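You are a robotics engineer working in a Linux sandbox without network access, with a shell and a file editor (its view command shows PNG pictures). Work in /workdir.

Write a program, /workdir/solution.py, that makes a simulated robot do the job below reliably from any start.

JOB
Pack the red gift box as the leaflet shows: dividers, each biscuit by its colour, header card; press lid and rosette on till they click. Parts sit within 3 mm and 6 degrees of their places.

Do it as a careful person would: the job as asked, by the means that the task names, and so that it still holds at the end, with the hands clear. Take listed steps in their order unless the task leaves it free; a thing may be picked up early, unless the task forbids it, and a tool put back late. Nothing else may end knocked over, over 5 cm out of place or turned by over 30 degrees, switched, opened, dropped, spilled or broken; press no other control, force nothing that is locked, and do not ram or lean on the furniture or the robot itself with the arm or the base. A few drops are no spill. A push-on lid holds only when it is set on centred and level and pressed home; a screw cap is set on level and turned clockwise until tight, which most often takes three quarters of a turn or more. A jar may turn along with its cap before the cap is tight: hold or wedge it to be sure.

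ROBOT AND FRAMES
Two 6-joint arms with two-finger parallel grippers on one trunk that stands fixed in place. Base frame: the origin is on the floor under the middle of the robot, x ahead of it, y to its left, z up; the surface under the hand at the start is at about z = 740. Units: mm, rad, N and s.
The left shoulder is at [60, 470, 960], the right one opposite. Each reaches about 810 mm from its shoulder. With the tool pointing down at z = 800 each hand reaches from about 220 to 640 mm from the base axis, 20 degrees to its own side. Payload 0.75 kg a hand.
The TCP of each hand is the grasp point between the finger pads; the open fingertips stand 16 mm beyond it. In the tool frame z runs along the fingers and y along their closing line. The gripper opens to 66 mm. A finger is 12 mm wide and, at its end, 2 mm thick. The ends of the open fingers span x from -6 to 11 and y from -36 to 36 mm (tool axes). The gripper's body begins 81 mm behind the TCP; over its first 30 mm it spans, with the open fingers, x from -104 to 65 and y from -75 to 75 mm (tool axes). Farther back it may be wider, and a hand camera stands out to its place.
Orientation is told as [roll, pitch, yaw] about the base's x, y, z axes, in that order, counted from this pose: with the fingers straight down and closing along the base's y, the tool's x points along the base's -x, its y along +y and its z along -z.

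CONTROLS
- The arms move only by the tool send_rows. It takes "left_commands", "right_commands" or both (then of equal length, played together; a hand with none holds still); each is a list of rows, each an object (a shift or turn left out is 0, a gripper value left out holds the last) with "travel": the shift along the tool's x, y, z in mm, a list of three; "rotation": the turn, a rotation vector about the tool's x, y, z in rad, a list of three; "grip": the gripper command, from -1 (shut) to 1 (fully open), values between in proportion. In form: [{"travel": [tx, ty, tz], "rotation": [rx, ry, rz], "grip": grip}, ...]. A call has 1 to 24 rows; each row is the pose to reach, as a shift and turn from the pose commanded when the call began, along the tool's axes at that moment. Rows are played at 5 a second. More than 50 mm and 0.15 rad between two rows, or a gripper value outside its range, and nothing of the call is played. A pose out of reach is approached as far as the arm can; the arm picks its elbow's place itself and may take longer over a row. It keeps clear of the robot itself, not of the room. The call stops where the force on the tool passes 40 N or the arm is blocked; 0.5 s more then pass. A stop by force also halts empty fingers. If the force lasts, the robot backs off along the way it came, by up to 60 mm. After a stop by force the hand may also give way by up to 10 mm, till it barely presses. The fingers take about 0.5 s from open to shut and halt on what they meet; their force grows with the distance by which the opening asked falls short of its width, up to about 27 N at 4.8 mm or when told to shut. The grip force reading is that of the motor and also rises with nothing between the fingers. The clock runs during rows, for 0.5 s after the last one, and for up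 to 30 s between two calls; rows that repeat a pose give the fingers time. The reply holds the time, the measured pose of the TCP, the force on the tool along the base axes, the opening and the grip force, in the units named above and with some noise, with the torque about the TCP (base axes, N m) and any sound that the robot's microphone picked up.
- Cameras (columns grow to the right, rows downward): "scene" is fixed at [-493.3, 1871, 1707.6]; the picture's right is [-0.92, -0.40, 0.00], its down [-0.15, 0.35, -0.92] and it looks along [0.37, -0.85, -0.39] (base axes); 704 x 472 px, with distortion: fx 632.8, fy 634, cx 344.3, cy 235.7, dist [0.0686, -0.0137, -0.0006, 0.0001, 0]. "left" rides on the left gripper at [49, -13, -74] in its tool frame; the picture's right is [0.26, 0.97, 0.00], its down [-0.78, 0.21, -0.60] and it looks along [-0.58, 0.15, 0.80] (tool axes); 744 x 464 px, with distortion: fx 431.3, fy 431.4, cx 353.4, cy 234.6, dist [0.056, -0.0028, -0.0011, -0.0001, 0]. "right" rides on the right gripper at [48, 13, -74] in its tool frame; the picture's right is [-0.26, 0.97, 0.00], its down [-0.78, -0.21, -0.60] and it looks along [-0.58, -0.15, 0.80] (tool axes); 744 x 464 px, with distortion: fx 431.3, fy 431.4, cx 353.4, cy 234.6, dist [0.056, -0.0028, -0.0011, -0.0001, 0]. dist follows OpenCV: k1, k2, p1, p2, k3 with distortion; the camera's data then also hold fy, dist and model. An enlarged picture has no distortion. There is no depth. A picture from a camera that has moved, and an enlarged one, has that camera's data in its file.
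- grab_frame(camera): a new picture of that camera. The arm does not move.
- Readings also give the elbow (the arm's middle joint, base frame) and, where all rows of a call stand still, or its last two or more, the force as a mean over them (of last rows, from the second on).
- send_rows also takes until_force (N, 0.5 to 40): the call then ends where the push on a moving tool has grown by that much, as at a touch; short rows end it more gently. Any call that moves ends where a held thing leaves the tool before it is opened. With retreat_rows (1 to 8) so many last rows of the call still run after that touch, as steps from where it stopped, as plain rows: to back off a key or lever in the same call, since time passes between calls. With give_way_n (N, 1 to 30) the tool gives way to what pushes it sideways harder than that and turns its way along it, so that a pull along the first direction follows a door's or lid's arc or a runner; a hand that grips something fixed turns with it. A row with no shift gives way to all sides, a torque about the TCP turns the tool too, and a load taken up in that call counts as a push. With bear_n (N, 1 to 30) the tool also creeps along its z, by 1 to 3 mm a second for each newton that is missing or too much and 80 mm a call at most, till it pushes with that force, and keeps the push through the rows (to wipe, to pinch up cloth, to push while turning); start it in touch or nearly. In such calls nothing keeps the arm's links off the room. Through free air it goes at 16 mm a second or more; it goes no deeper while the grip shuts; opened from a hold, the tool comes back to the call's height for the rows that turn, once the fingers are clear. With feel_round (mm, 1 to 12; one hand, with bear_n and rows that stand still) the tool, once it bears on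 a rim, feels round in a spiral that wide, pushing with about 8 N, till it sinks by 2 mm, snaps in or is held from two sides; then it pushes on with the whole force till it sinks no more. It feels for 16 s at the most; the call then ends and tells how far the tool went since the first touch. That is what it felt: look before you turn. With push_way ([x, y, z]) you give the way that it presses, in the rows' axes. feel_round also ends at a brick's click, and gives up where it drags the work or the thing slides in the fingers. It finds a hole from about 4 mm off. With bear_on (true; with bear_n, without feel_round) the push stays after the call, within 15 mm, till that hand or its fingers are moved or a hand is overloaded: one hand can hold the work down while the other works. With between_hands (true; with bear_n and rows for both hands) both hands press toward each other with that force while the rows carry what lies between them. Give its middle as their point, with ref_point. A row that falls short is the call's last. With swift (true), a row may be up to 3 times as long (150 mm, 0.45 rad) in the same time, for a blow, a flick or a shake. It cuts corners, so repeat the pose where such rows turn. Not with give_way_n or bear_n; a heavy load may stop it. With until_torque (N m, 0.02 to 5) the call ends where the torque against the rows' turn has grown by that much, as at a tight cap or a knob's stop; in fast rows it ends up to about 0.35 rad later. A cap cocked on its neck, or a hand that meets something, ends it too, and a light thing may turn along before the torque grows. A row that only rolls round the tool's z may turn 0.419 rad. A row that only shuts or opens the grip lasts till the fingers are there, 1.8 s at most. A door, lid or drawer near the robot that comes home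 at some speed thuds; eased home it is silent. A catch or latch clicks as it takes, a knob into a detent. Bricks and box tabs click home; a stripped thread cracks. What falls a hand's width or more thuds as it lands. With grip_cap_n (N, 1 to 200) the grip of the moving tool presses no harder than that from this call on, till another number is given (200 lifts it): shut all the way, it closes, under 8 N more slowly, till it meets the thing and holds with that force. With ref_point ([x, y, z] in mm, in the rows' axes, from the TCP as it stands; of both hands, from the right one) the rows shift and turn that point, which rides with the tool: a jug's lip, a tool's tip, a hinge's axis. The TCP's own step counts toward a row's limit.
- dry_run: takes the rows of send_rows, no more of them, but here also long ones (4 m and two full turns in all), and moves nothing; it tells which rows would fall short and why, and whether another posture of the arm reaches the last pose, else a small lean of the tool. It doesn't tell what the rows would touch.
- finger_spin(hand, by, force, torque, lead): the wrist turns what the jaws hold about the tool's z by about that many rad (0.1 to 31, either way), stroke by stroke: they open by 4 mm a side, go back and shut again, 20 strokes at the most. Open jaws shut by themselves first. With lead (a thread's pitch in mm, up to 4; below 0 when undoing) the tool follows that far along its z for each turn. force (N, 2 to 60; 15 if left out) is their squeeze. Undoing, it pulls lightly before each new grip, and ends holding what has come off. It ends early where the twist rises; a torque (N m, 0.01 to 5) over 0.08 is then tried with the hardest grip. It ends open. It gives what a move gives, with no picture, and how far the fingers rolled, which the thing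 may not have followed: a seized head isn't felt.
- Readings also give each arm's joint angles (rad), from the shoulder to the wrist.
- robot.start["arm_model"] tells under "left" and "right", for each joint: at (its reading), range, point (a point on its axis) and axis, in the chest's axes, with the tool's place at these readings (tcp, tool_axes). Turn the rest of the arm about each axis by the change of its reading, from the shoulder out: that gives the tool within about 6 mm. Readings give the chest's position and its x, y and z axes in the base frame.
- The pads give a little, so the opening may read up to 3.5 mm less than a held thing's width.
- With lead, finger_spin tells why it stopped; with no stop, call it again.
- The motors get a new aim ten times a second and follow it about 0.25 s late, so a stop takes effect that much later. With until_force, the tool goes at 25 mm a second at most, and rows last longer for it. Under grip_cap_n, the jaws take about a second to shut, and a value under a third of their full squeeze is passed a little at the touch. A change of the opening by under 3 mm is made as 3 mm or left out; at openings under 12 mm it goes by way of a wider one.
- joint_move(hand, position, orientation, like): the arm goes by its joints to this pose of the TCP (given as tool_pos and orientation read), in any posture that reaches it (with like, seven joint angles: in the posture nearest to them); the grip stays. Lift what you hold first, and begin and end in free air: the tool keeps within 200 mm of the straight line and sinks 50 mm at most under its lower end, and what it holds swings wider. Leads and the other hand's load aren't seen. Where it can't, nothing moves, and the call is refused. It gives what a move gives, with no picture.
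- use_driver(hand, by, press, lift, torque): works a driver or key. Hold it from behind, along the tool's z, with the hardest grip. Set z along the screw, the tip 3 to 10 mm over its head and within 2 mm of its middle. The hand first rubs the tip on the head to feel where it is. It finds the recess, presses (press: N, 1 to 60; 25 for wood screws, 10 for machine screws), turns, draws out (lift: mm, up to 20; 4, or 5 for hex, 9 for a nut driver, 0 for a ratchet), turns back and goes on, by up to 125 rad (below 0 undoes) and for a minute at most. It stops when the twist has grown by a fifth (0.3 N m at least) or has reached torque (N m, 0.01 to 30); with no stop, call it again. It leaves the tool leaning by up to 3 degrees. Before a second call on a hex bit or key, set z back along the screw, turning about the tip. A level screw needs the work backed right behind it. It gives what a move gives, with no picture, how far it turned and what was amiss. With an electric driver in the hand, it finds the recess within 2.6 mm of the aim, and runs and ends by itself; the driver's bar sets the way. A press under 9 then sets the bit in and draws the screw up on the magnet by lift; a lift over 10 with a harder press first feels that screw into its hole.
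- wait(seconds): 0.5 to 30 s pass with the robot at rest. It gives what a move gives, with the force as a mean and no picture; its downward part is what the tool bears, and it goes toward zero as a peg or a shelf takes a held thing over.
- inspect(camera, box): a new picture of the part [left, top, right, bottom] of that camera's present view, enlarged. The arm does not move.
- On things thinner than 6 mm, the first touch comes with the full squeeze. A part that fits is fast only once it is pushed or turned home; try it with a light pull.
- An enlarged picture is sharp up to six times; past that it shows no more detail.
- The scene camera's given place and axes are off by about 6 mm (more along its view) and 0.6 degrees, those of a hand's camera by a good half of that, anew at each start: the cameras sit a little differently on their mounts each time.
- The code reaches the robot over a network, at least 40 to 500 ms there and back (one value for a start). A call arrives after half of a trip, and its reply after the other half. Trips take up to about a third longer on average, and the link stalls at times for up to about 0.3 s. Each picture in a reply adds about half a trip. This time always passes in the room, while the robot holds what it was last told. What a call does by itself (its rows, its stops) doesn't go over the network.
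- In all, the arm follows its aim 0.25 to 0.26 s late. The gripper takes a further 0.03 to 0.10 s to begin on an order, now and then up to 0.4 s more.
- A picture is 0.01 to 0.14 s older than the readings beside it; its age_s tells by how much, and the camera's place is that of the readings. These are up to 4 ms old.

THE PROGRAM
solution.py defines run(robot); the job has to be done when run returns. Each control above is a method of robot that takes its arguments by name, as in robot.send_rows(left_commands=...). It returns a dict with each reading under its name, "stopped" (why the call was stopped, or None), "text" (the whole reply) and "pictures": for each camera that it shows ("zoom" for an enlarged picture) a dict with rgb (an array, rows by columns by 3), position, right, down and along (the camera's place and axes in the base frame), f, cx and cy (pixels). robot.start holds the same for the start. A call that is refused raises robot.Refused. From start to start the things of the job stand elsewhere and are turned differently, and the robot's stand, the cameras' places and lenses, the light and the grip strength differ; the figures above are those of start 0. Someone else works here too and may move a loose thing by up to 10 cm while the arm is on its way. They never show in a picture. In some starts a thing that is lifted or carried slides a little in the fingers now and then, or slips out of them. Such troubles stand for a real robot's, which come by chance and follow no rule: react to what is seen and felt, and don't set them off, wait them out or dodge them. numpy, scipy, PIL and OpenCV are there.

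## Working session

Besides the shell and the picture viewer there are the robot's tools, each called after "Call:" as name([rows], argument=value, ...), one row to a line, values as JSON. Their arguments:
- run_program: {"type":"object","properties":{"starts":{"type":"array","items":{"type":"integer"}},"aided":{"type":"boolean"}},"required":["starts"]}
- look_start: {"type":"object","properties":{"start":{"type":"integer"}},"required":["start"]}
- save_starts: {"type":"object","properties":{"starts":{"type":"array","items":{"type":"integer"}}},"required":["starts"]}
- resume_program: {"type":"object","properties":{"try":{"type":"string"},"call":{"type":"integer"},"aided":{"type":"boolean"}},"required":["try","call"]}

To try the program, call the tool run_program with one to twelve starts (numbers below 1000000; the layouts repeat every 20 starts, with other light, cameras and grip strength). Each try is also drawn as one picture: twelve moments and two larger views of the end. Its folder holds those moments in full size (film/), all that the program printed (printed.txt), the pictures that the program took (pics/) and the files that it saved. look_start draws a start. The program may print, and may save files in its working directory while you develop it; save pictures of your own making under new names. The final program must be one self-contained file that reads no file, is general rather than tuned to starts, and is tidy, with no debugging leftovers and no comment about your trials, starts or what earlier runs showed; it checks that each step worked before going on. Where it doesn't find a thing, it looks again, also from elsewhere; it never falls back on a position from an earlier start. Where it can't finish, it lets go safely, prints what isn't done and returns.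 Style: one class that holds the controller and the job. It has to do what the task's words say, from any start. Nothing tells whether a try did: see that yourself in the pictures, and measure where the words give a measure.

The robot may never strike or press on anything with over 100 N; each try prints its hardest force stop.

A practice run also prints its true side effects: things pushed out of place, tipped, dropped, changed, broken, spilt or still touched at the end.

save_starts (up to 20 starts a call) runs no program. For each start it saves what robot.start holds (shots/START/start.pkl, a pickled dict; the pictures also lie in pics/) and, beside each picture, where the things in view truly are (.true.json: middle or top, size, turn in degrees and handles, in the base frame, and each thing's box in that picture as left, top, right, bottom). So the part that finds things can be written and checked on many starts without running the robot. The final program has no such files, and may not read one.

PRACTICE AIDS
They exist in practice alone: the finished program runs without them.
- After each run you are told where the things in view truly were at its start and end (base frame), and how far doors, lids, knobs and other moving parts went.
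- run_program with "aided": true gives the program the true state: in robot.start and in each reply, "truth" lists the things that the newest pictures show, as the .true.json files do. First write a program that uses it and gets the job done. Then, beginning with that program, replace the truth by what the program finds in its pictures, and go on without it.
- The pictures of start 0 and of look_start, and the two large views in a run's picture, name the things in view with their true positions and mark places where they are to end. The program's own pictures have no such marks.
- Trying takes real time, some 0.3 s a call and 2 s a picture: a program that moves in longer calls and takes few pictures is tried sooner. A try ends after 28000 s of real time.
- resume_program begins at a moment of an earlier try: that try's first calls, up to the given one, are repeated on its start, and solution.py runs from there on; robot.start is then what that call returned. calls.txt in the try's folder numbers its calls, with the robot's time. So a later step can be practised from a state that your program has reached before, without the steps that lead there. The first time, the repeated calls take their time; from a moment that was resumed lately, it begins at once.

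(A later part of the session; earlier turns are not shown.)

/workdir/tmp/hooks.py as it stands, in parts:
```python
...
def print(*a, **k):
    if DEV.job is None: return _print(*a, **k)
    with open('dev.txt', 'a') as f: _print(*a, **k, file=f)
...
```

```bash
cd /workdir; cat src/job1.py
```

```text
# ---------------------------------------------------------------- the controller and the job

ARM_DOUBT = np.r_[0.015, 0.008, 0.01, 0.04, 0.04, 0.04, 8, 8, 4, 2.5, 2.5, 5, [0.005] * 3]
FLEX = np.r_[[0.7] * 3, [0.0025] * 3]
READING = np.r_[[0.25] * 3, [0.0007] * 3]
BOX_STATE, THING_STATE = slice(42, 45), slice(45, 51)
TIPS = pose((4.0, 0.0, 16.0))
FINGER_CORNER = 4.0 * X
FULL_OPENING = 66.0
HOVER = 45.0
HARDEST_PUSH = 31.0
LIFTS = (30, 0), (30, 20), (60, 0), (60, 30), (100, 0), (100, 50), (60, 100), (150, 80), (120, 200), (200, 200)
SURVEY = (-145, 60, 0), (-165, 230, 0), (-100, 320, 0.6), (-165, 400, 0), (-85, 520, 0), (95, 470, 0), (75, 240, 0)
ROUND_THE_BOX = ((0, 0.5, 320), (0.9, 0.4, 270), (-0.9, 0.4, 270), (-0.4, 0.9, 260), (0.4, 0.3, 220),
                 (0.4, 0.8, 300), (-0.5, 0.5, 320), (0, 0.6, 260))
SLIPS = sorted((np.array([along, 0, out, 0, pitch, 0]) for along in (0, 14, -14, 28, -28) for out in (0, 8)
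                for pitch in (0, 0.15, -0.15, 0.3, -0.3)), key=lambda slip: np.abs(slip) @ (1, 0, 2, 0, 90, 0))[1:]
ALONG_STAND = [np.array([0, along, 0, 0, 0, 0]) for along in (14, -14, 28, -28)]
RAISED = [np.array([0, 0, rise, 0, 0, 0]) for rise in (6, 12, 18, 24)]
PIVOTS = [np.array([0, 0, 0, 0, pitch, 0]) for pitch in (0.07, -0.07, 0.15, -0.15)]
TWISTS = [about(Z, sign * 0.05 * count) for count in range(1, 7) for sign in (1, -1)]
CORNERS = np.array(list(itertools.product((1, -1), repeat=3)))
EASY, RELAY = 3.2, 1.0


def in_air(frame):
    return frame[2, 3] > TABLE + 90


def cheapest(plans):
    return min(filter(None, plans), key=lambda plan: plan.cost, default=None)


class GiftBoxPacker:
    """Packs the gift box. Poses are true ones in the base frame, unless they are called read."""

    def __init__(self, robot):
        self.robot = robot
        self.left, self.right = self.arms = make_arm(robot.start, "left", 0), make_arm(robot.start, "right", 21)
        self.state = np.zeros(51)
        self.doubt = np.diag(np.r_[ARM_DOUBT, FLEX, ARM_DOUBT, FLEX, 25, 25, 0.08, np.ones(6)] ** 2)
        self.box_guess = self.leaflet = self.focus = None
        self.steps, self.things, self.album, self.failures, self.lost = leaflet_steps(), [], [], [], []
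        self.surveys = self.clicks = 0
        self.take(robot.start)

    # ------------------------------------------------------------ readings and belief

    def take(self, reply):
        """Notes a reply's readings. What was known of an arm's flex fades as the arm moves on."""
        for arm in self.arms:
            joints = backward(arm, read_pose(reply, arm.name))
            moved = 0.0 if arm.joints is None else np.sum(np.abs(joints - arm.joints))
            if moved > 0.004:
                kept = np.exp(-moved)
                self.state[arm.flex] *= kept
                self.doubt[arm.flex] *= kept
                self.doubt[:, arm.flex] *= kept
                self.doubt[arm.flex, arm.flex] += np.diag((1 - kept ** 2) * FLEX ** 2 + READING ** 2)
            arm.joints, arm.gap, arm.load = joints, reply[arm.name + "_finger_gap"], reply[arm.name + "_ft_force"][2]
        sounds = reply.get("text", "").partition("heard:")[2]
        self.clicks += "snap" in sounds or "click" in sounds
        return reply

    def other(self, arm):
        return self.left if arm is self.right else self.right

    def tool(self, arm, joints=None, state=None):
        joints = arm.joints if joints is None else joints
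        state = self.state if state is None else state
        return shifted(forward(arm, joints + state[arm.offsets]), state[arm.shift]) @ twist(state[arm.flex])

    def mount(self, arm, state=None):
        return arm.mount @ twist((self.state if state is None else state)[arm.mounting])

    def box(self, state=None):
        x, y, yaw = (self.state if state is None else state)[BOX_STATE]
        return self.box_guess @ pose((x, y, 0), about(Z, yaw))

    def joints_for(self, arm, tool, spare=0.0):
        """The readings at which the tool truly has this pose, spare rad or more within the joints' limits; or None."""
        read = shifted(tool @ inverse(twist(self.state[arm.flex])), -self.state[arm.shift])
        joints = backward(arm, read, WRIST_REACH - 100 * spare)
        if joints is None:
            return None
        joints = joints - self.state[arm.offsets]
        within = np.all(np.abs(joints - arm.limits.mean(1)) < np.ptp(arm.limits, axis=1) / 2 - 0.01 - spare)
        return joints if within and joints[4] > 0.12 + spare and abs(joints[3]) < 2.1 - spare else None

    # ------------------------------------------------------------ moving

    def synchronise(self, arm):
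        """Makes the commanded pose known, by commanding one outright. For free air only."""
        for _ in range(3):
            arm.aim = forward(arm, arm.joints + sag(arm, arm.joints))
            angles = Rotation.from_matrix(arm.aim[:3, :3] @ DOWN).as_euler("xyz")
            reply = self.robot.joint_move(hand=arm.name, position=arm.aim[:3, 3].tolist(), orientation=angles.tolist())
            arm.stopped = bool(self.take(reply)["stopped"])
            if not arm.stopped:
                return

    def send(self, arm, rows, **options):
        """Tells whether the rows all ran. Where they did not, the commanded pose is known only roughly."""
        reply = self.take(self.robot.send_rows(**{arm.name + "_commands": rows}, **options))
        halted = reply["stopped"] or "out of reach" in reply["text"]
        if halted:
            arm.aim, arm.stopped = forward(arm, arm.joints + sag(arm, arm.joints)), True
        return not halted

    def play(self, arm, commands):
        """Sends joint commands as rows. Tells whether they all ran."""
        aims = [arm.aim]
        for aim in (forward(arm, command) for command in commands):
            last, step = aims[-1], difference(aim, aims[-1])
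            count = int(max(np.linalg.norm(step[:3]) / 48, np.linalg.norm(step[3:]) / 0.14)) + 1
            aims += [blend(last, aim, (i + 1) / count) for i in range(count)]
        for first in range(1, len(aims), 24):
            batch = aims[first:first + 24]
            steps = [inverse(arm.aim) @ aim for aim in batch]
            rows = [{"travel": step[:3, 3].tolist(), "rotation": turn_vector(step).tolist()} for step in steps]
            if not self.send(arm, rows):
                return False
            arm.aim = batch[-1]
        return True

    def follow(self, arm, waypoints, pace=30.0, free=True):
        """Moves through joint angles, pace mm a row. Each command leads its joint by the joint's friction."""
        path = [arm.joints]
        for goal in waypoints:
            change = jacobian(arm, (path[-1] + goal) / 2) @ (goal - path[-1])
            count = max(1.1 * np.linalg.norm(change[:3]) / pace, 1.15 * np.linalg.norm(change[3:]) / 0.11,
                        np.max(np.abs(goal - path[-1])) / 0.11)
            path += list(np.linspace(path[-1], goal, int(count) + 2)[1:])
        if len(path) > 2:
            path.insert(-1, 0.2 * path[-2] + 0.8 * path[-1])
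        commands, way, since = [], np.zeros(6), path[0].copy()
        for before, joints in zip(path, path[1:]):
            now = np.where(np.abs(joints - before) > 1e-4, np.sign(joints - before), way)
            since, way = np.where(now != way, before, since), now
            gone = np.abs(joints - since)
            lead = np.where(way > 0, *arm.lead) * np.where(gone < 5e-4, 0, 0.8 + 0.2 * np.minimum(gone / 0.01, 1))
            commands.append(joints + sag(arm, joints) + lead)
        goal = path[-1]
        if not self.play(arm, commands + [commands[-1]] * 2 + [goal + sag(arm, goal) + arm.lead.mean(0)]):
            return False
        if free:
            change = np.clip(0.3 * (goal - arm.joints), -0.002, 0.002) * (gone > 0.002)
            arm.lead = np.clip(arm.lead + change * np.array([way > 0, way < 0]), -MOST_LEAD, MOST_LEAD)
        return True

    def slide(self, arm, goal, pace=15.0, free=True, rocking=()):
        """Moves the tool along a straight line. On the way the wrist may rock the fingertips by these shifts."""
        start = self.tool(arm)
        count = int(np.linalg.norm(difference(goal, start) * (1, 1, 1, 150, 150, 150)) / pace) + 1
        tools = [blend(start, goal, (i + 1) / count) for i in range(count)]
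        wrist = pose(-arm.hand * Z)
        swings = [wrist @ pose(axes=turn(way * np.cross(Z, shift @ goal[:3, :3]) / arm.hand)) @ inverse(wrist)
                  for shift in rocking for way in (1, -1)]
        if swings:
            tools = [tool @ swing for tool, swing in zip(tools + [goal] * len(swings), itertools.cycle(swings))
                     for _ in range(2)] + [goal]
        path = [self.joints_for(arm, tool) for tool in tools]
        if path[-1] is None:
            raise RuntimeError(f"the {arm.name} arm cannot reach along its way")
        return self.follow(arm, [joints for joints in path if joints is not None], 15.0 if swings else 1.2 * pace, free)

    def settle(self, arm, goal, side=0.5, height=1.5, yaw=0.004, tilt=0.015, free=True):
        """Corrects the tool's pose till it is within these bounds. Joints that stick are spared, or pushed harder."""
        bounds, lag = np.array([side, side, height, tilt, tilt, yaw]), np.zeros(6)
        for _ in range(7):
            error = difference(goal, self.tool(arm)) / bounds
            if np.max(np.abs(error)) < 1:
                return True
            slopes = jacobian(arm, arm.joints) / bounds[:, None]
            for used in ([0, 3, 4, 5], [0, 1, 3, 4, 5], [0, 1, 2, 3, 4, 5]):
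                step, part = np.zeros(6), slopes[:, used]
                step[used] = np.linalg.solve(part.T @ part + np.eye(len(used)) / 0.04 ** 2, part.T @ error)
                if np.max(np.abs(error - slopes @ step)) < 0.6:
                    break
            aim = arm.joints + step + STICKING * np.clip(lag, -0.006, 0.006) * (lag * step > 0)
            if not self.follow(arm, [aim], 10.0, free):
                return False
            lag = (aim - arm.joints) * (step != 0)
        return np.max(np.abs(difference(goal, self.tool(arm)) / bounds)) < 2

    def nudge(self, arm, point, shift):
        """Shifts a point that rides with the tool by the waist and the wrist alone, which stick least."""
        used, step = [0, 3, 4, 5], np.zeros(6)
        part = point_jacobian(arm, arm.joints, point - self.tool(arm)[:3, 3])[:, used]
        step[used] = np.linalg.solve(part.T @ part + 40.0 ** 2 * np.eye(len(used)), part.T @ shift)
        self.follow(arm, [arm.joints + step], 2.5, free=False)

    def withdraw(self, arm, height=HOVER):
        """Takes the hand straight up, also from a touch after which its commanded pose is not known."""
        if not arm.stopped:
            goal = shifted(self.tool(arm), height * Z)
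            if self.joints_for(arm, goal) is not None and self.slide(arm, goal, 10.0, free=False):
                return
        rows = [{"travel": (rise * self.tool(arm)[2, :3]).tolist()} for rise in np.linspace(0, height + 8, 7)[1:]]
        self.send(arm, rows)
        self.synchronise(arm)

    def set_opening(self, arm, gap, **options):
        rows = [{"grip": float(np.clip(2 * gap / FULL_OPENING - 1, -1, 1))}]
        if not self.send(arm, rows, **options):
            self.send(arm, rows, **options)

    def open_wide(self, arm):
        if arm.gap < FULL_OPENING - 3:
            self.set_opening(arm, FULL_OPENING, grip_cap_n=200)

    # ------------------------------------------------------------ keeping clear

    def walls(self):
        """Blocks round the box's walls and its pocket for the card."""
        box, (half_x, half_y), wall, height = self.box(), BOX.half, BOX.wall / 2, BOX.height
        return [*(block(box, (wall, half_y, height), (side * (half_x - wall), 0, 0)) for side in (1, -1)),
                *(block(box, (half_x, wall, height), (0, side * (half_y - wall), 0)) for side in (1, -1)),
                block(box, (9, 41, BOX.pocket_top), (half_x + 9, 0, 0))]

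    def obstacles(self, without=None):
        """Blocks round the table and all that is known to stand on it."""
        blocks = [block(pose(), (2000, 2000, 100), (0, 0, TABLE - 100))]
        blocks += [block(arm.base, (75, 75, 100), (0, 0, -50)) for arm in self.arms]
        blocks.append(block(self.left.base, (215, 620, 30), (-80, -470, -155)))
        if self.box_guess is not None:
            blocks += self.walls()
            if self.leaflet is None:
                behind = self.box() @ pose((105, 0, 0), about(Y, LEAFLET.lean))
                blocks.append(block(behind, (60, 340, 200), (60, 0, 150)))
            else:
                blocks.append(block(self.leaflet, (60, LEAFLET.half_width + 8, 200), (57, 0, 150)))
        for thing in self.things:
            if thing is not without:
                frame, half = self.where(thing), np.add(thing.kind.half, 0 if thing.packed else thing.kind.margin)
                blocks += [block(frame, (*half[:2], 4), (0, 0, -4)), block(frame, (9, 9, KNOB))] if thing.kind is LID \
                    else [block(frame, half)]
        return blocks

    def body(self, arm):
        """Points on the hand and on what it holds, in the tool's frame."""
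        if arm.held is None:
            return hand_points(arm.gap)
        x, y, z = arm.held.kind.half
        rim = [wire((x, y, level), (x, -y, level), (-x, -y, level), (-x, y, level), (x, y, level)) for level in (z, -z)]
        return np.vstack([hand_points(arm.gap), carry(TIPS @ arm.held.pose, np.vstack(rim))])

    def apart(self, arm, joints, body, others=None):
        """How much room the other arm leaves at these joint angles, where it is or at the others."""
        other = self.other(arm)
        theirs = arm_points(other, other.joints if others is None else others)
        return min(cdist(arm_points(arm, joints), theirs).min() - 70,
                   cdist(carry(self.tool(arm, joints), body), theirs).min() - 35)

    def room(self, arm, joints, body, blocks):
        return min(self.apart(arm, joints, body), clearance(carry(self.tool(arm, joints), body), blocks))

    def route(self, arm, goal):
        """Joint angles to pass on the way to the goal, so that the hand keeps clear; or None."""
        body, blocks = self.body(arm), [*self.obstacles(arm.held), block(pose(), (2000, 2000, 15), (0, 0, TABLE))]
        ends = [arm.joints, goal]
        rooms = [room - 0.3 * abs(room) - 2 for room in (self.room(arm, joints, body, blocks) for joints in ends)]
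        places = [self.tool(arm, joints)[:3, 3] for joints in ends]

        @functools.cache
        def clear(first, second, margin):
            first, second = np.array(first), np.array(second)
            count = int(np.max(np.abs(second - first) * (1, 1, 1, 0.4, 0.4, 0.25)) / 0.03) + 2
            for joints in np.linspace(first, second, count):
                distances = np.linalg.norm(places - self.tool(arm, joints)[:3, 3], axis=1)
                needed = min(rooms + (margin - 10) / 75 * distances)
                if self.room(arm, joints, body, blocks) < min(margin, needed):
                    return False
            return True

        def lifted(joints):
            tool = self.tool(arm, joints)
            inward = unit((arm.base[:3, 3] - tool[:3, 3]) * (1, 1, 0))
            vias = (self.joints_for(arm, shifted(tool, rise * Z + back * inward), SPARE / 2) for rise, back in LIFTS)
            return [(0, tuple(joints)),
                    *((np.hypot(*lift), tuple(via)) for lift, via in zip(LIFTS, vias) if via is not None)]

        pairs = sorted(itertools.product(*map(lifted, ends)), key=lambda pair: pair[0][0] + pair[1][0])
        for margin, ((_, first), (_, last)) in itertools.product((25.0, 12.0), pairs):
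            way = list(dict.fromkeys([tuple(arm.joints), first, last, tuple(goal)]))
            if all(clear(*leg, margin) for leg in zip(way, way[1:])):
                return np.array(way[1:] or way)
        return None

    def go(self, arm, tool):
        """Takes the tool to a pose through free air."""
        if arm.stopped:
            self.synchronise(arm)
        goal = self.joints_for(arm, tool)
        if goal is None:
            raise RuntimeError(f"the {arm.name} arm cannot reach its goal")
        way = self.route(arm, goal) if self.apart(arm, goal, self.body(arm)) > 10 else None
        if way is None:
            self.park(self.other(arm))
            way = self.route(arm, goal)
        if way is None:
            raise RuntimeError(f"the {arm.name} arm finds no clear way")
        arm.parked = False
        if not self.follow(arm, way, 25.0 if arm.held else 32.0):
            raise RuntimeError(f"the {arm.name} arm met something on its way")

    def park(self, arm):
        if not arm.parked:
            arm.parked = True
            self.go(arm, pose((340, arm.side * 420, TABLE + 220), hand_axes(0.0)))
            arm.parked = True

    # ------------------------------------------------------------ looking

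    def snap(self, arm, points=None):
        """A picture of the hand's camera; with points, enlarged on them."""
        height, width = arm.lens.rgb.shape[:2]
        frame = np.array([0, 0, width, height])
        if points is not None:
            pixels = project(arm.lens, carry(inverse(self.tool(arm) @ self.mount(arm)), points))
            low, high = (np.clip(bound, 0, frame[2:]) for bound in (pixels.min(0), pixels.max(0)))
            size = frame[2:] * np.clip(np.max((high - low + 30) / frame[2:]), 0.3, 1.0)
            corner = np.clip((low + high - size) / 2, 0, frame[2:] - size)
            frame = np.r_[corner, corner + size]
        reply = self.robot.inspect(camera=arm.name, box=[int(value) for value in frame])
        fingers = [carry(inverse(self.mount(arm)), (FINGER + arm.gap / 2 * Y) * (1, side, 1)) for side in (1, -1)]
        view = make_view(reply["pictures"]["zoom"], arm.balance, fingers)
        view.arm, view.joints, view.gap = arm, arm.joints, arm.gap
        view.camera = self.tool(arm) @ self.mount(arm)
        return view

    def camera(self, view, state=None):
        return self.tool(view.arm, view.joints, state) @ self.mount(view.arm, state)

    def vantage(self, arm, target, away, azimuth, slant, aside=0.45, alone=False):
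        """A tool pose whose camera sees the target about this far away, at this azimuth and slant from the vertical.

        The target appears aside of the fingers' direction by that angle. An arm that looks alone sends the other away.
        """
        body, blocks = self.body(arm), self.obstacles(arm.held)
        eye = self.mount(arm)[:3, 3]
        options = itertools.product((0, 0.25, -0.25, 0.5, -0.5, 0.9, -0.9, 1.4, -1.4),
                                    (0, 0.15, -0.15, 0.3, -0.3, 0.5, 0.7), (1, 1.15, 1.35, 1.6))
        for swing, lean, scale in sorted(options, key=lambda o: o[0] ** 2 + 4 * o[1] ** 2 + 3 * (o[2] - 1) ** 2):
            axes = hand_axes(azimuth + swing, slant + lean - aside)
            ahead = eye * (1, 0, 1) + scale * away * np.array([-np.sin(aside), 0, np.cos(aside)])
            tool = pose(target - axes @ ahead, axes)
            joints = self.joints_for(arm, tool, 1.5 * SPARE)
            sight_line = np.linspace(carry(tool, eye), target, 16)[:-5]
            if joints is not None and (alone or self.apart(arm, joints, body) > 30) \
                    and clearance(carry(tool, body), blocks) > 30 and clearance(sight_line, blocks) > 20:
                return tool
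        return None

    def bearing(self, arm, place):
        offset = np.asarray(place)[:2] - arm.base[:2, 3]
        return np.arctan2(offset[1], offset[0])

    def loosen_box(self):
        """The box has some play between its blocks, so a touch may move it."""
        self.doubt[BOX_STATE, BOX_STATE] += np.diag(np.square((1.0, 1.0, 0.006)))

    def adopt(self, result):
        self.state, self.doubt = result.values, result.doubt
        thing, change = self.focus, twist(self.state[THING_STATE])
        if thing is not None:
            thing.pose = change @ thing.pose if thing.arm else thing.pose @ change
        self.state[THING_STATE] = 0

    # ------------------------------------------------------------ calibration

    def calibrate_camera(self, arm):
        """Finds the camera's place on the hand from the fingers, and its colour cast from the table."""
        views = []
        for gap in (36.0, FULL_OPENING):
            self.set_opening(arm, gap)
            views.append(self.snap(arm))

        def layout(state):
            return [(view, finger_outline(view.gap), inverse(self.mount(arm, state))) for view in views]

        result = fit(layout, self.state, self.doubt, (12, 8, 5, 3, 1.5, 0.7))
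        if result.hits[:, 0].min() < 45:
            return False
        self.adopt(result)
        self.doubt[arm.mounting, arm.mounting] += np.diag(np.r_[[0.15] * 3, [0.002] * 3] ** 2)
        arm.balance = arm.balance * white_balance(views[-1].rgb)
        return True

    def sight_box(self, view, reaches):
        """Corrects the belief by the box's outline in a picture. Tells whether it was seen."""
        result = fit(lambda state: [(view, box_outline, inverse(self.camera(view, state)) @ self.box(state))],
                     self.state, self.doubt, reaches)
        seen = result.hits[0, 0] > max(50, 0.45 * result.expected[0, 0]) and result.strain < 60
        if seen:
            self.adopt(result)
            view.camera = self.camera(view)
        return seen

    def find_box(self):
        """Looks where the first pictures show most red, then from place to place, till the box's outline fits."""
        views = [make_view(picture) for picture in self.robot.start["pictures"].values()]
        for view in views:
            view.camera = view.read
        arm = self.right
        for place in (spot_box(views)[0][:2, 3], (450, -100), (450, 100), (450, -300), (600, 0), (300, 0)):
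            for _ in range(2):
                tool = self.vantage(arm, np.r_[place, TABLE + 30], 340, 0.4, 0.5)
                if tool is None:
                    break
                self.go(arm, tool)
                view = self.snap(arm)
                self.box_guess, score = spot_box([view])
                if score > 0.45 and self.sight_box(view, (20, 12, 8, 4, 2, 1)):
                    return
                place, self.box_guess = self.box_guess[:2, 3], None
                if score < 0.1:
                    break
        raise RuntimeError("the box was not found")

    def calibrate_arm(self, arm):
        """Finds the errors of the arm's readings by looking at the box from several sides."""
        middle = carry(self.box(), (0, 0, 30))
        seen = 0
        for swing, slant, away in ROUND_THE_BOX:
            tool = self.vantage(arm, middle, away, self.bearing(arm, middle) - arm.side * swing, slant)
            if tool is not None:
                self.go(arm, tool)
                view = self.snap(arm)
                self.album.append(view)
                seen += self.sight_box(view, (25, 16, 10, 6, 3, 1.5, 1) if seen < 3 else (8, 4, 2, 1))
            if seen == 5:
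                return
        if seen < 3:
            raise RuntimeError(f"the {arm.name} arm could not be calibrated")

    def prepare(self):
        for arm in self.arms:
            self.synchronise(arm)
        for arm in self.arms:
            self.park(arm)
            for yaw in (0.6, -0.6, 1.2, None):
                if self.calibrate_camera(arm):
                    break
                if yaw is None:
                    raise RuntimeError(f"the {arm.name} camera does not show its fingers")
                self.go(arm, pose((380, arm.side * 300, TABLE + 200), hand_axes(yaw, -0.2)))
        self.find_box()
        for arm in (self.right, self.left):
            self.calibrate_arm(arm)
            arm.balance = arm.balance * white_balance(np.vstack([view.rgb for view in self.album if view.arm is arm]))
            self.park(arm)
        for view in self.album:
            view.camera = self.camera(view)
        self.leaflet = spot_leaflet(self.album, self.box())
```

```bash
cd /workdir; cat > tmp/strk.py <<'E'
import re,glob,sys,numpy as np
seqs=[]
for pat in sys.argv[1:]:
  for d in sorted(glob.glob('runs/%s*/dev.txt'%pat)):
    blocks=[]; cur=None
    for l in open(d):
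        m=re.match(r'\s+EXAM (pink|green|white|brown) (True|False) \[(\S+) (\S+) .*?\](?: TRUE \[(\S+) (\S+) )?',l)
        if m:
            if cur is None or cur['closed']: cur=dict(ex=[],st=[],closed=False); blocks.append(cur)
            cur['ex'].append((m[1],m[2]=='True',np.array([float(m[3]),float(m[4])]),np.array([float(m[5]),float(m[6])]) if m[5] else None)); continue
        if cur is not None: cur['closed']=True
        m=re.match(r'\s+STROKE (\w+) \[\s*(\S+)\s+(\S+)',l)
        if m: cur['st'].append((m[1],np.array([float(m[2]),float(m[3])])))
    open_=[]
    for b,n in zip(blocks,blocks[1:]):
        new=[]; k=0
        for c,s in b['st']:
            e=min(b['ex'],key=lambda e:np.linalg.norm(e[2]+s)+99*(e[0]!=c))
            while k<len(n['ex']) and n['ex'][k][0]!=c: k+=1
            if k==len(n['ex']): break
            a=n['ex'][k]; k+=1
            if not a[1]: continue
            q=next((q for q in open_ if q[-1][1] is e),None)
            if q is None: q=[]; seqs.append((d,q))
            q.append((e,a)); new.append(q)
        open_=new
A=[];P=[]
for d,q in seqs:
    if '-v' in sys.argv: print(d[5:18],q[0][0][0],q[0][0][2],*[a[2] for e,a in q])
    for e,a in q: A.append((*e[2],*a[2]))
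    for (e,a),(e2,a2) in zip(q,q[1:]): P.append((*e[2],*a[2],*a2[2]))
A=np.array(A);P=np.array(P); u=A[:,:2]/np.hypot(*A[:,:2].T)[:,None]
al=np.sum(A[:,2:]*u,1); ac=A[:,2]*u[:,1]-A[:,3]*u[:,0]
print(len(A),'along mean %.2f std %.2f; across mean %.2f std %.2f'%(al.mean(),al.std(),ac.mean(),ac.std()),'xy mean',A[:,2:].mean(0).round(2),'std',A[:,2:].std(0).round(2))
m=np.hypot(*A[:,:2].T)
for lo,hi in((0,2),(2,2.7),(2.7,3.4),(3.4,9)): k=(m>=lo)&(m<hi); print(lo,hi,k.sum(),'along %.2f +- %.2f  across +- %.2f'%(al[k].mean(),al[k].std(),ac[k].std()))
X=np.column_stack([P[:,0:2].ravel(),P[:,2:4].ravel()]); y=P[:,4:].ravel(); c=np.linalg.lstsq(X,y,rcond=None)[0]; print(len(P),'next = a*first+b*second',c,'rms',np.sqrt(np.mean(y**2)),np.sqrt(np.mean((y-X@c)**2)))
E
python tmp/strk.py 064 -v; ls -d runs/0[3-6]*_start* | sed 's/_start.*//' | uniq | while read r; do n=$(cat ${r}_start*/dev.txt 2>/dev/null | grep -c STROKE); [ $n -gt 0 ] && echo $r $n; done; sed -n 260,400p src/things.py
```

```text
064_start100/ green [4.1 1. ] [-0.7  1.3]
064_start100/ white [2.4 2.4] [0.8 1. ]
064_start100/ brown [-1.2  2.5] [-1.2  1.4] [-0.4  0.9]
064_start101/ pink [ 0.7 -3. ] [ 1.2 -1.6]
064_start101/ pink [ 0.9 -2.8] [ 1.  -2.4] [-0.5 -1.8]
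064_start101/ green [-1.2 -1. ] [-0.1 -0.4]
064_start101/ green [-2.4 -0.5] [-2.2 -1.1] [-3.2 -2.7] [-1.8 -1. ] [-1.7 -1.6] [-2.8 -2.9] [-3.5 -3.2] [-1.2 -2.1] [-0.4 -1. ]
064_start101/ white [ 0.9 -3.3] [-0.3 -3.3] [ 1.1 -0.9]
064_start101/ brown [ 2.3 -1.8] [ 1.2 -2.2] [-0.7 -2.3] [-2.1 -2.7] [-1. -1.]
064_start102/ green [2.3 0. ] [0.5 1.2]
064_start102/ white [ 1.5 -3.2] [-0.9  0.2]
064_start102/ brown [-0.8 -3.7] [-1.8  0.6] [ 1.7 -0.6] [-0.9  1.3]
064_start106/ pink [-0.2 -1.7] [-0.8 -2.2] [-0.7 -0.5]
064_start106/ green [-0.5 -3. ] [-2.2 -2.3] [-0.7 -1.2]
064_start106/ white [ 1.  -2.8] [ 0.6 -0.8]
064_start106/ brown [-0.6 -1.5] [-0.8 -1.1]
064_start107/ green [2.2 0.6] [0.9 0.2]
064_start107/ white [-1.2  3.2] [-1.2  2.5] [0.2 0.8]
064_start107/ brown [-2.9 -0.5] [-0.2 -0. ]
064_start110/ green [2.7 2.2] [-0.5  0.1]
064_start110/ white [ 1.7 -1.9] [ 1.1 -0.6]
064_start110/ brown [1.  1.5] [0.4 0.2]
064_start110/ brown [1.5 2.5] [2.2 2. ] [0.9 2. ] [0.8 1.2]
064_start112/ pink [-0.8  2.3] [-0.4  1.8] [-0.1  1.6]
064_start112/ green [0.7 1.4] [-0.8  0.6]
064_start112/ green [-2.2  2.7] [-1.2 -1.5] [-0.3 -0.3]
064_start112/ white [ 1.  -2.3] [ 0.3 -1.7] [ 0.4 -2. ] [-3.1 -3. ] [-1.  -0.6]
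064_start112/ brown [-1.7  1.1] [-2.7 -1.3] [-1.6  0.1]
064_start114/ pink [ 0.9 -1.8] [ 1.3 -2.8] [ 0.5 -0.5]
064_start114/ green [ 4.4 -1.9] [ 1.9 -0.5] [ 1.4 -0.1]
064_start114/ white [-1.  -3.5] [-0.3 -0.8]
064_start114/ brown [0.1 1.7] [0.7 1.9] [-0.4  1.5]
064_start114/ brown [-2.   2.9] [1.1 2.3] [-0.4  0.4]
064_start118/ pink [ 2.5 -2.2] [ 0.2 -1.7] [ 0.8 -0.9]
064_start118/ green [-2.1 -1.2] [-2.5 -0.6] [-1. -1.]
064_start118/ white [3. 1.] [1.9 2.5] [2.1 1.5] [3.3 2.1] [4.4 1. ] [1.6 0.7]
064_start118/ brown [-0.3 -3.8] [-0.  -2.9] [ 0.3 -1. ]
064_start119/ pink [ 1.  -1.4] [ 1.1 -1.7] [-0.4  0.8]
064_start119/ green [0.4 2.6] [0.6 1.5]
064_start119/ white [-2.6 -1.3] [ 1.2 -1.9] [-1.6  0.5]
064_start119/ brown [-1.8  2.1] [-0.   3.3] [-0.5  1.3]
064_start126/ brown [ 1.6 -0.5] [ 0. -0.]
064_start126/ pink [2.  0.4] [0.5 1. ]
064_start126/ white [-2.5 -2.5] [-0.5 -1. ]
064_start126/ brown [0.5 1.6] [1.2 0.6]
064_start126/ brown [2.7 0.5] [-0.3 -0.1]
064_start138/ green [ 0.1 -3.1] [ 0.4 -2.6] [-1.7 -0.3]
064_start138/ white [-0.9 -1.8] [-2.   0.5] [-0.2 -0.2]
064_start138/ brown [-3.5  3. ] [-4.   1.8] [-4.6  0.3] [-2.1 -0.1] [0.1 0.1]
064_start138/ pink [1.4 1.8] [-0.5  0.8]
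95 along mean 1.43 std 1.31; across mean 0.04 std 0.99 xy mean [-0.28 -0.29] std [1.5  1.53]
0 2 17 along 0.80 +- 1.10  across +- 0.50
2 2.7 32 along 1.42 +- 1.30  across +- 1.13
2.7 3.4 24 along 1.52 +- 0.92  across +- 1.00
3.4 9 22 along 1.83 +- 1.61  across +- 1.04
45 next = a*first+b*second [0.19593142 0.38744447] rms 1.6116933813711452 1.118937363679807
runs/033 7
runs/035 13
runs/036 2
runs/038 6
runs/043 9
runs/047 1
runs/048 4
runs/049 5
runs/054 9
runs/056 1
runs/061 13
runs/064 100
    for place in points[peaks][np.argsort(-score[peaks])]:
        rgb = np.vstack([rgb[counts] for rgb, counts in (plan_view(view, place + icing) for view in views)])
        for colour, test in ICINGS.items():
            if len(rgb) and np.mean(test(rgb)) > (0.75 if test is is_white else 0.2):
                yield pose(place), colour
                break


def spot_hole(views, place):
    """The middle of a biscuit that lies near this place, by the shade in its hole; or None."""
    points = level_grid((place[:2], (20, 20)), place[2] - TABLE + 5.5, 0.4)
    radius = np.linalg.norm(points[..., :2] - place[:2], axis=-1)
    hole, ring = radius < 5, np.abs(radius - 9.5) < 2.5
    kernel = ring / ring.sum() - hole / hole.sum()
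    scores = [cv2.filter2D(np.log(np.minimum(rgb[..., 1], np.median(rgb[ring, 1])) + 10), -1, kernel)
              for rgb, counts in (plan_view(view, points) for view in views) if counts[radius < 15].mean() > 0.95]
    score = np.mean(scores, 0) * (radius < 8) if scores else 0 * radius
    return np.r_[points[np.unravel_index(score.argmax(), score.shape)][:2], place[2]] if score.max() > 0.2 else None


# ---------------------------------------------------------------- kinds of parts

def grasps(height, offsets, tilts, yaws, cost=0.0):
    """Poses of the fingertips in a part's frame, each with what speaks against it."""
    return [(pose((0, offset, height), hand_axes(yaw, tilt)), cost + 3 * tilt ** 2 + (offset / 70) ** 2)
            for offset, tilt, yaw in itertools.product(offsets, tilts, yaws)]


HALF_TURNS = 0.0, np.pi
DIAGONALS = np.radians([45, 135, -45, -135])
ALL_ROUND = np.radians(np.arange(0, 360, 15))
TILTS = 0.0, 0.15, 0.3, 0.45, 0.6, 0.75

# A part's frame lies at its middle, z up, and a flat part's x is its normal; the lid's lies at the foot of its knob.
#   rest: height of that frame over the table where the part is laid out
#   margin: room that the hands leave round it there
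#   loose, gripped, seated: doubt about its pose there, in the fingers and in its place
#   taken, set: turns about z that change nothing where it is taken and where it is set
#   grasps, offer: how it is held to be set down, and to be handed to the other hand
#   width, opening, parting, squeeze: for the fingers
#   poised: its poses in the frame of its place for which the hand needs reach and room
#   entry: height over its place at which it begins to enter
#   stages: for each stage of the way in, the height aimed at, the height to get under, and the shifts that rock it
#   astray: how far off it may be on that way
LONG = Record(
    name="long divider", half=(1.0, 95.0, 14.0), rest=22.0, margin=0.0, outline=divider_outline, spot=spot_dividers,
    loose=(5, 1, 0.7, 0.004, 0.015, 0.03), gripped=(3, 0.15, 3, 0.002, 0.06, 0.002),
    seated=(0.6, 0.3, 3, 0.03, 0.03, 0.006), taken=HALF_TURNS, set=HALF_TURNS,
    grasps=grasps(-2.5, (24, -24, -62, -72), (-0.3, -0.15, *TILTS), [np.pi / 2])
    + grasps(0.5, (-58, -64), (0.53, 0.6, 0.68, 0.75), [np.pi / 2], 0.8),
    offer=grasps(-2.5, [-80], [0.75], [np.pi / 2]),
    width=2.0, opening=13.0, parting=13.0, squeeze=200, poised=[pose()],
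    entry=34.0, stages=((29, 31.3, 0.6 * Y), (20, 23, 1.3 * X), (0, 10)), astray=(4, 5, 12, 0.12, 0.08, 0.03))
SHORT = Record(**vars(LONG) | dict(
    name="short divider", half=(1.0, 70.5, 14.0),
    grasps=grasps(-2.5, (0, 4, -40, -45), (-0.3, -0.15, *TILTS), [np.pi / 2]),
    offer=grasps(-2.5, [-60], [0.85], [np.pi / 2]),
    stages=((23, 28, 0.6 * Y), (9, 12.5, 1.3 * X), (0, 10))))
BISCUIT = Record(
    name="biscuit", half=(18.5, 18.5, 8.0), rest=12.0, margin=0.0, outline=biscuit_outline, spot=spot_biscuits,
    loose=(6, 6, 0.3, 1e-3, 1e-3, 1e-3), gripped=(3, 0.3, 1.5, 1e-3, 1e-3, 1e-3),
    seated=(3, 3, 0.1, 1e-3, 1e-3, 1e-3), taken=ALL_ROUND, set=DIAGONALS,
    grasps=grasps(-1.0, [0], TILTS, [0]),
    width=37.0, opening=52.0, parting=42.0, squeeze=4, poised=[pose(29 * Z)], entry=34.0)
CARD = Record(
    name="card", half=(1.0, 37.0, 35.0), rest=43.0, margin=10.0, outline=card_outline, spot=spot_card,
    loose=(8, 4, 0.7, 0.004, 0.04, 0.06), gripped=LONG.gripped,
    seated=(1.5, 1, 4, 0.03, 0.08, 0.01), taken=[0.0], set=[0.0],
    grasps=grasps(19.0, (0, -12, -22), (*TILTS, 0.9), [np.pi / 2])
    + grasps(19.0, (0, 12, 22), (*TILTS, 0.9), [-np.pi / 2]),
    width=2.0, opening=16.0, parting=16.0, squeeze=200, poised=[pose()],
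    entry=17.0, stages=((6.5, 12.5), (0, 8)), astray=(3, 5, 8, 0.1, 0.08, 0.05))
LID = Record(
    name="lid", half=(77.5, 101.5, 9.0), rest=9.0, margin=0.0, outline=lid_outline, spot=spot_lid,
    loose=(5, 5, 0.6, 0.003, 0.003, 0.03), gripped=(1.5, 0.4, 2, 0.005, 0.03, 0.012),
    seated=(0.7, 0.7, 1, 0.003, 0.003, 0.005), taken=HALF_TURNS, set=HALF_TURNS,
    grasps=grasps(4.0, [0], TILTS, ALL_ROUND[:12]),
    width=18.0, opening=34.0, parting=34.0, squeeze=200, poised=[pose()],
    entry=9.0, stages=((-4, 4, 0.6 * X, 0.6 * Y),), astray=(3.0, 3.0, 6.0, 0.08, 0.08, 0.04))
ROSETTE = Record(
    name="rosette", half=(22.0, 22.0, 13.0), rest=13.0, margin=3.0, outline=rosette_outline, spot=spot_rosette,
    loose=(6, 6, 0.6, 0.01, 0.01, 0.01), gripped=(3, 1.0, 2, 0.02, 0.06, 0.01),
    seated=(1, 1, 3, 0.02, 0.02, 0.01), taken=ALL_ROUND, set=ALL_ROUND,
    grasps=grasps(-4.0, [0], TILTS, [0]),
    width=43.0, opening=60.0, parting=56.0, squeeze=20, poised=[pose(), pose(axes=about(Y, 0.15))],
    entry=15.0, stages=((8, 12, X, Y), (-1, 6, 0.8 * X, 0.8 * Y)), astray=(3.0, 3.0, 8.0, 0.1, 0.1, np.pi))
DIVIDERS = LONG, SHORT
FITTINGS = LONG, SHORT, LID
FLAT = LONG, SHORT, CARD
KINDS = LONG, SHORT, LID, ROSETTE, CARD, BISCUIT
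BISCUIT_GAP = 35.0
BISCUIT_PLAYS = np.linspace(1.55, 2.25, 8)
CARD_LEANS = 0.0, 0.12, 0.24, 0.36
CARD_COCK = 0.15
CARD_HOOKED = 11.0
TOUCHES = grasps(0.0, [0], TILTS[:5], ALL_ROUND)
MEETINGS = [pose((x, y, 110), about(Z, yaw)) for yaw in (0.75, 0.4, 0.0, -0.4) for x in (-135, -95) for y in (-30, 30)]

# The leaflet's rows of biscuits from near to far, each from left to right.
ROWS = ("brown", "pink", "green", "white"), ("pink", "green", "white", "brown"), ("green", "white", "brown", "pink")


def leaned(place, angle):
    """The card's place in the box's frame, turned about the card's foot so that its top comes towards the box."""
    foot = carry(place, -CARD.half[2] * Z)
    return pose(foot) @ pose(axes=about(Y, -angle)) @ pose(-foot) @ place


def lean_cost(angle):
    return angle and 2 + 10 * angle


def cocked(place, side, angle, inset):
    """The card's place, turned in its plane so that the corner on this side is lowest, and set in from that side."""
    corner = pose((0, side * CARD.half[1], -CARD.half[2]))
    return place @ corner @ pose(-side * inset * Y, about(X, -side * angle)) @ inverse(corner)


def leaflet_steps():
    """The parts in the leaflet's order, each with its place in the box's frame."""
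    def step(kind, x, y, z, yaw=0.0, colour=None):
        name = f"{colour} {kind.name}" if colour else kind.name
        return Record(name=name, kind=kind, colour=colour, place=pose((x, y, z), about(Z, yaw)), thing=None)

    pitch, floor, lid = BOX.pitch, BOX.floor, BOX.height + 1
    return [*(step(LONG, side * pitch / 2, 0, floor + LONG.half[2]) for side in (1, -1)),
            *(step(SHORT, 0, side * pitch, floor + SHORT.half[2], np.pi / 2) for side in (1, 0, -1)),
            *(step(BISCUIT, (i - 1) * pitch, (1.5 - k) * pitch, floor + BISCUIT.half[2], colour=colour)
              for i, row in enumerate(ROWS) for k, colour in enumerate(row)),
            step(CARD, BOX.pocket, 0, floor + CARD.half[2]), step(LID, 0, 0, lid), step(ROSETTE, 0, 0, lid + KNOB - 1)]
```

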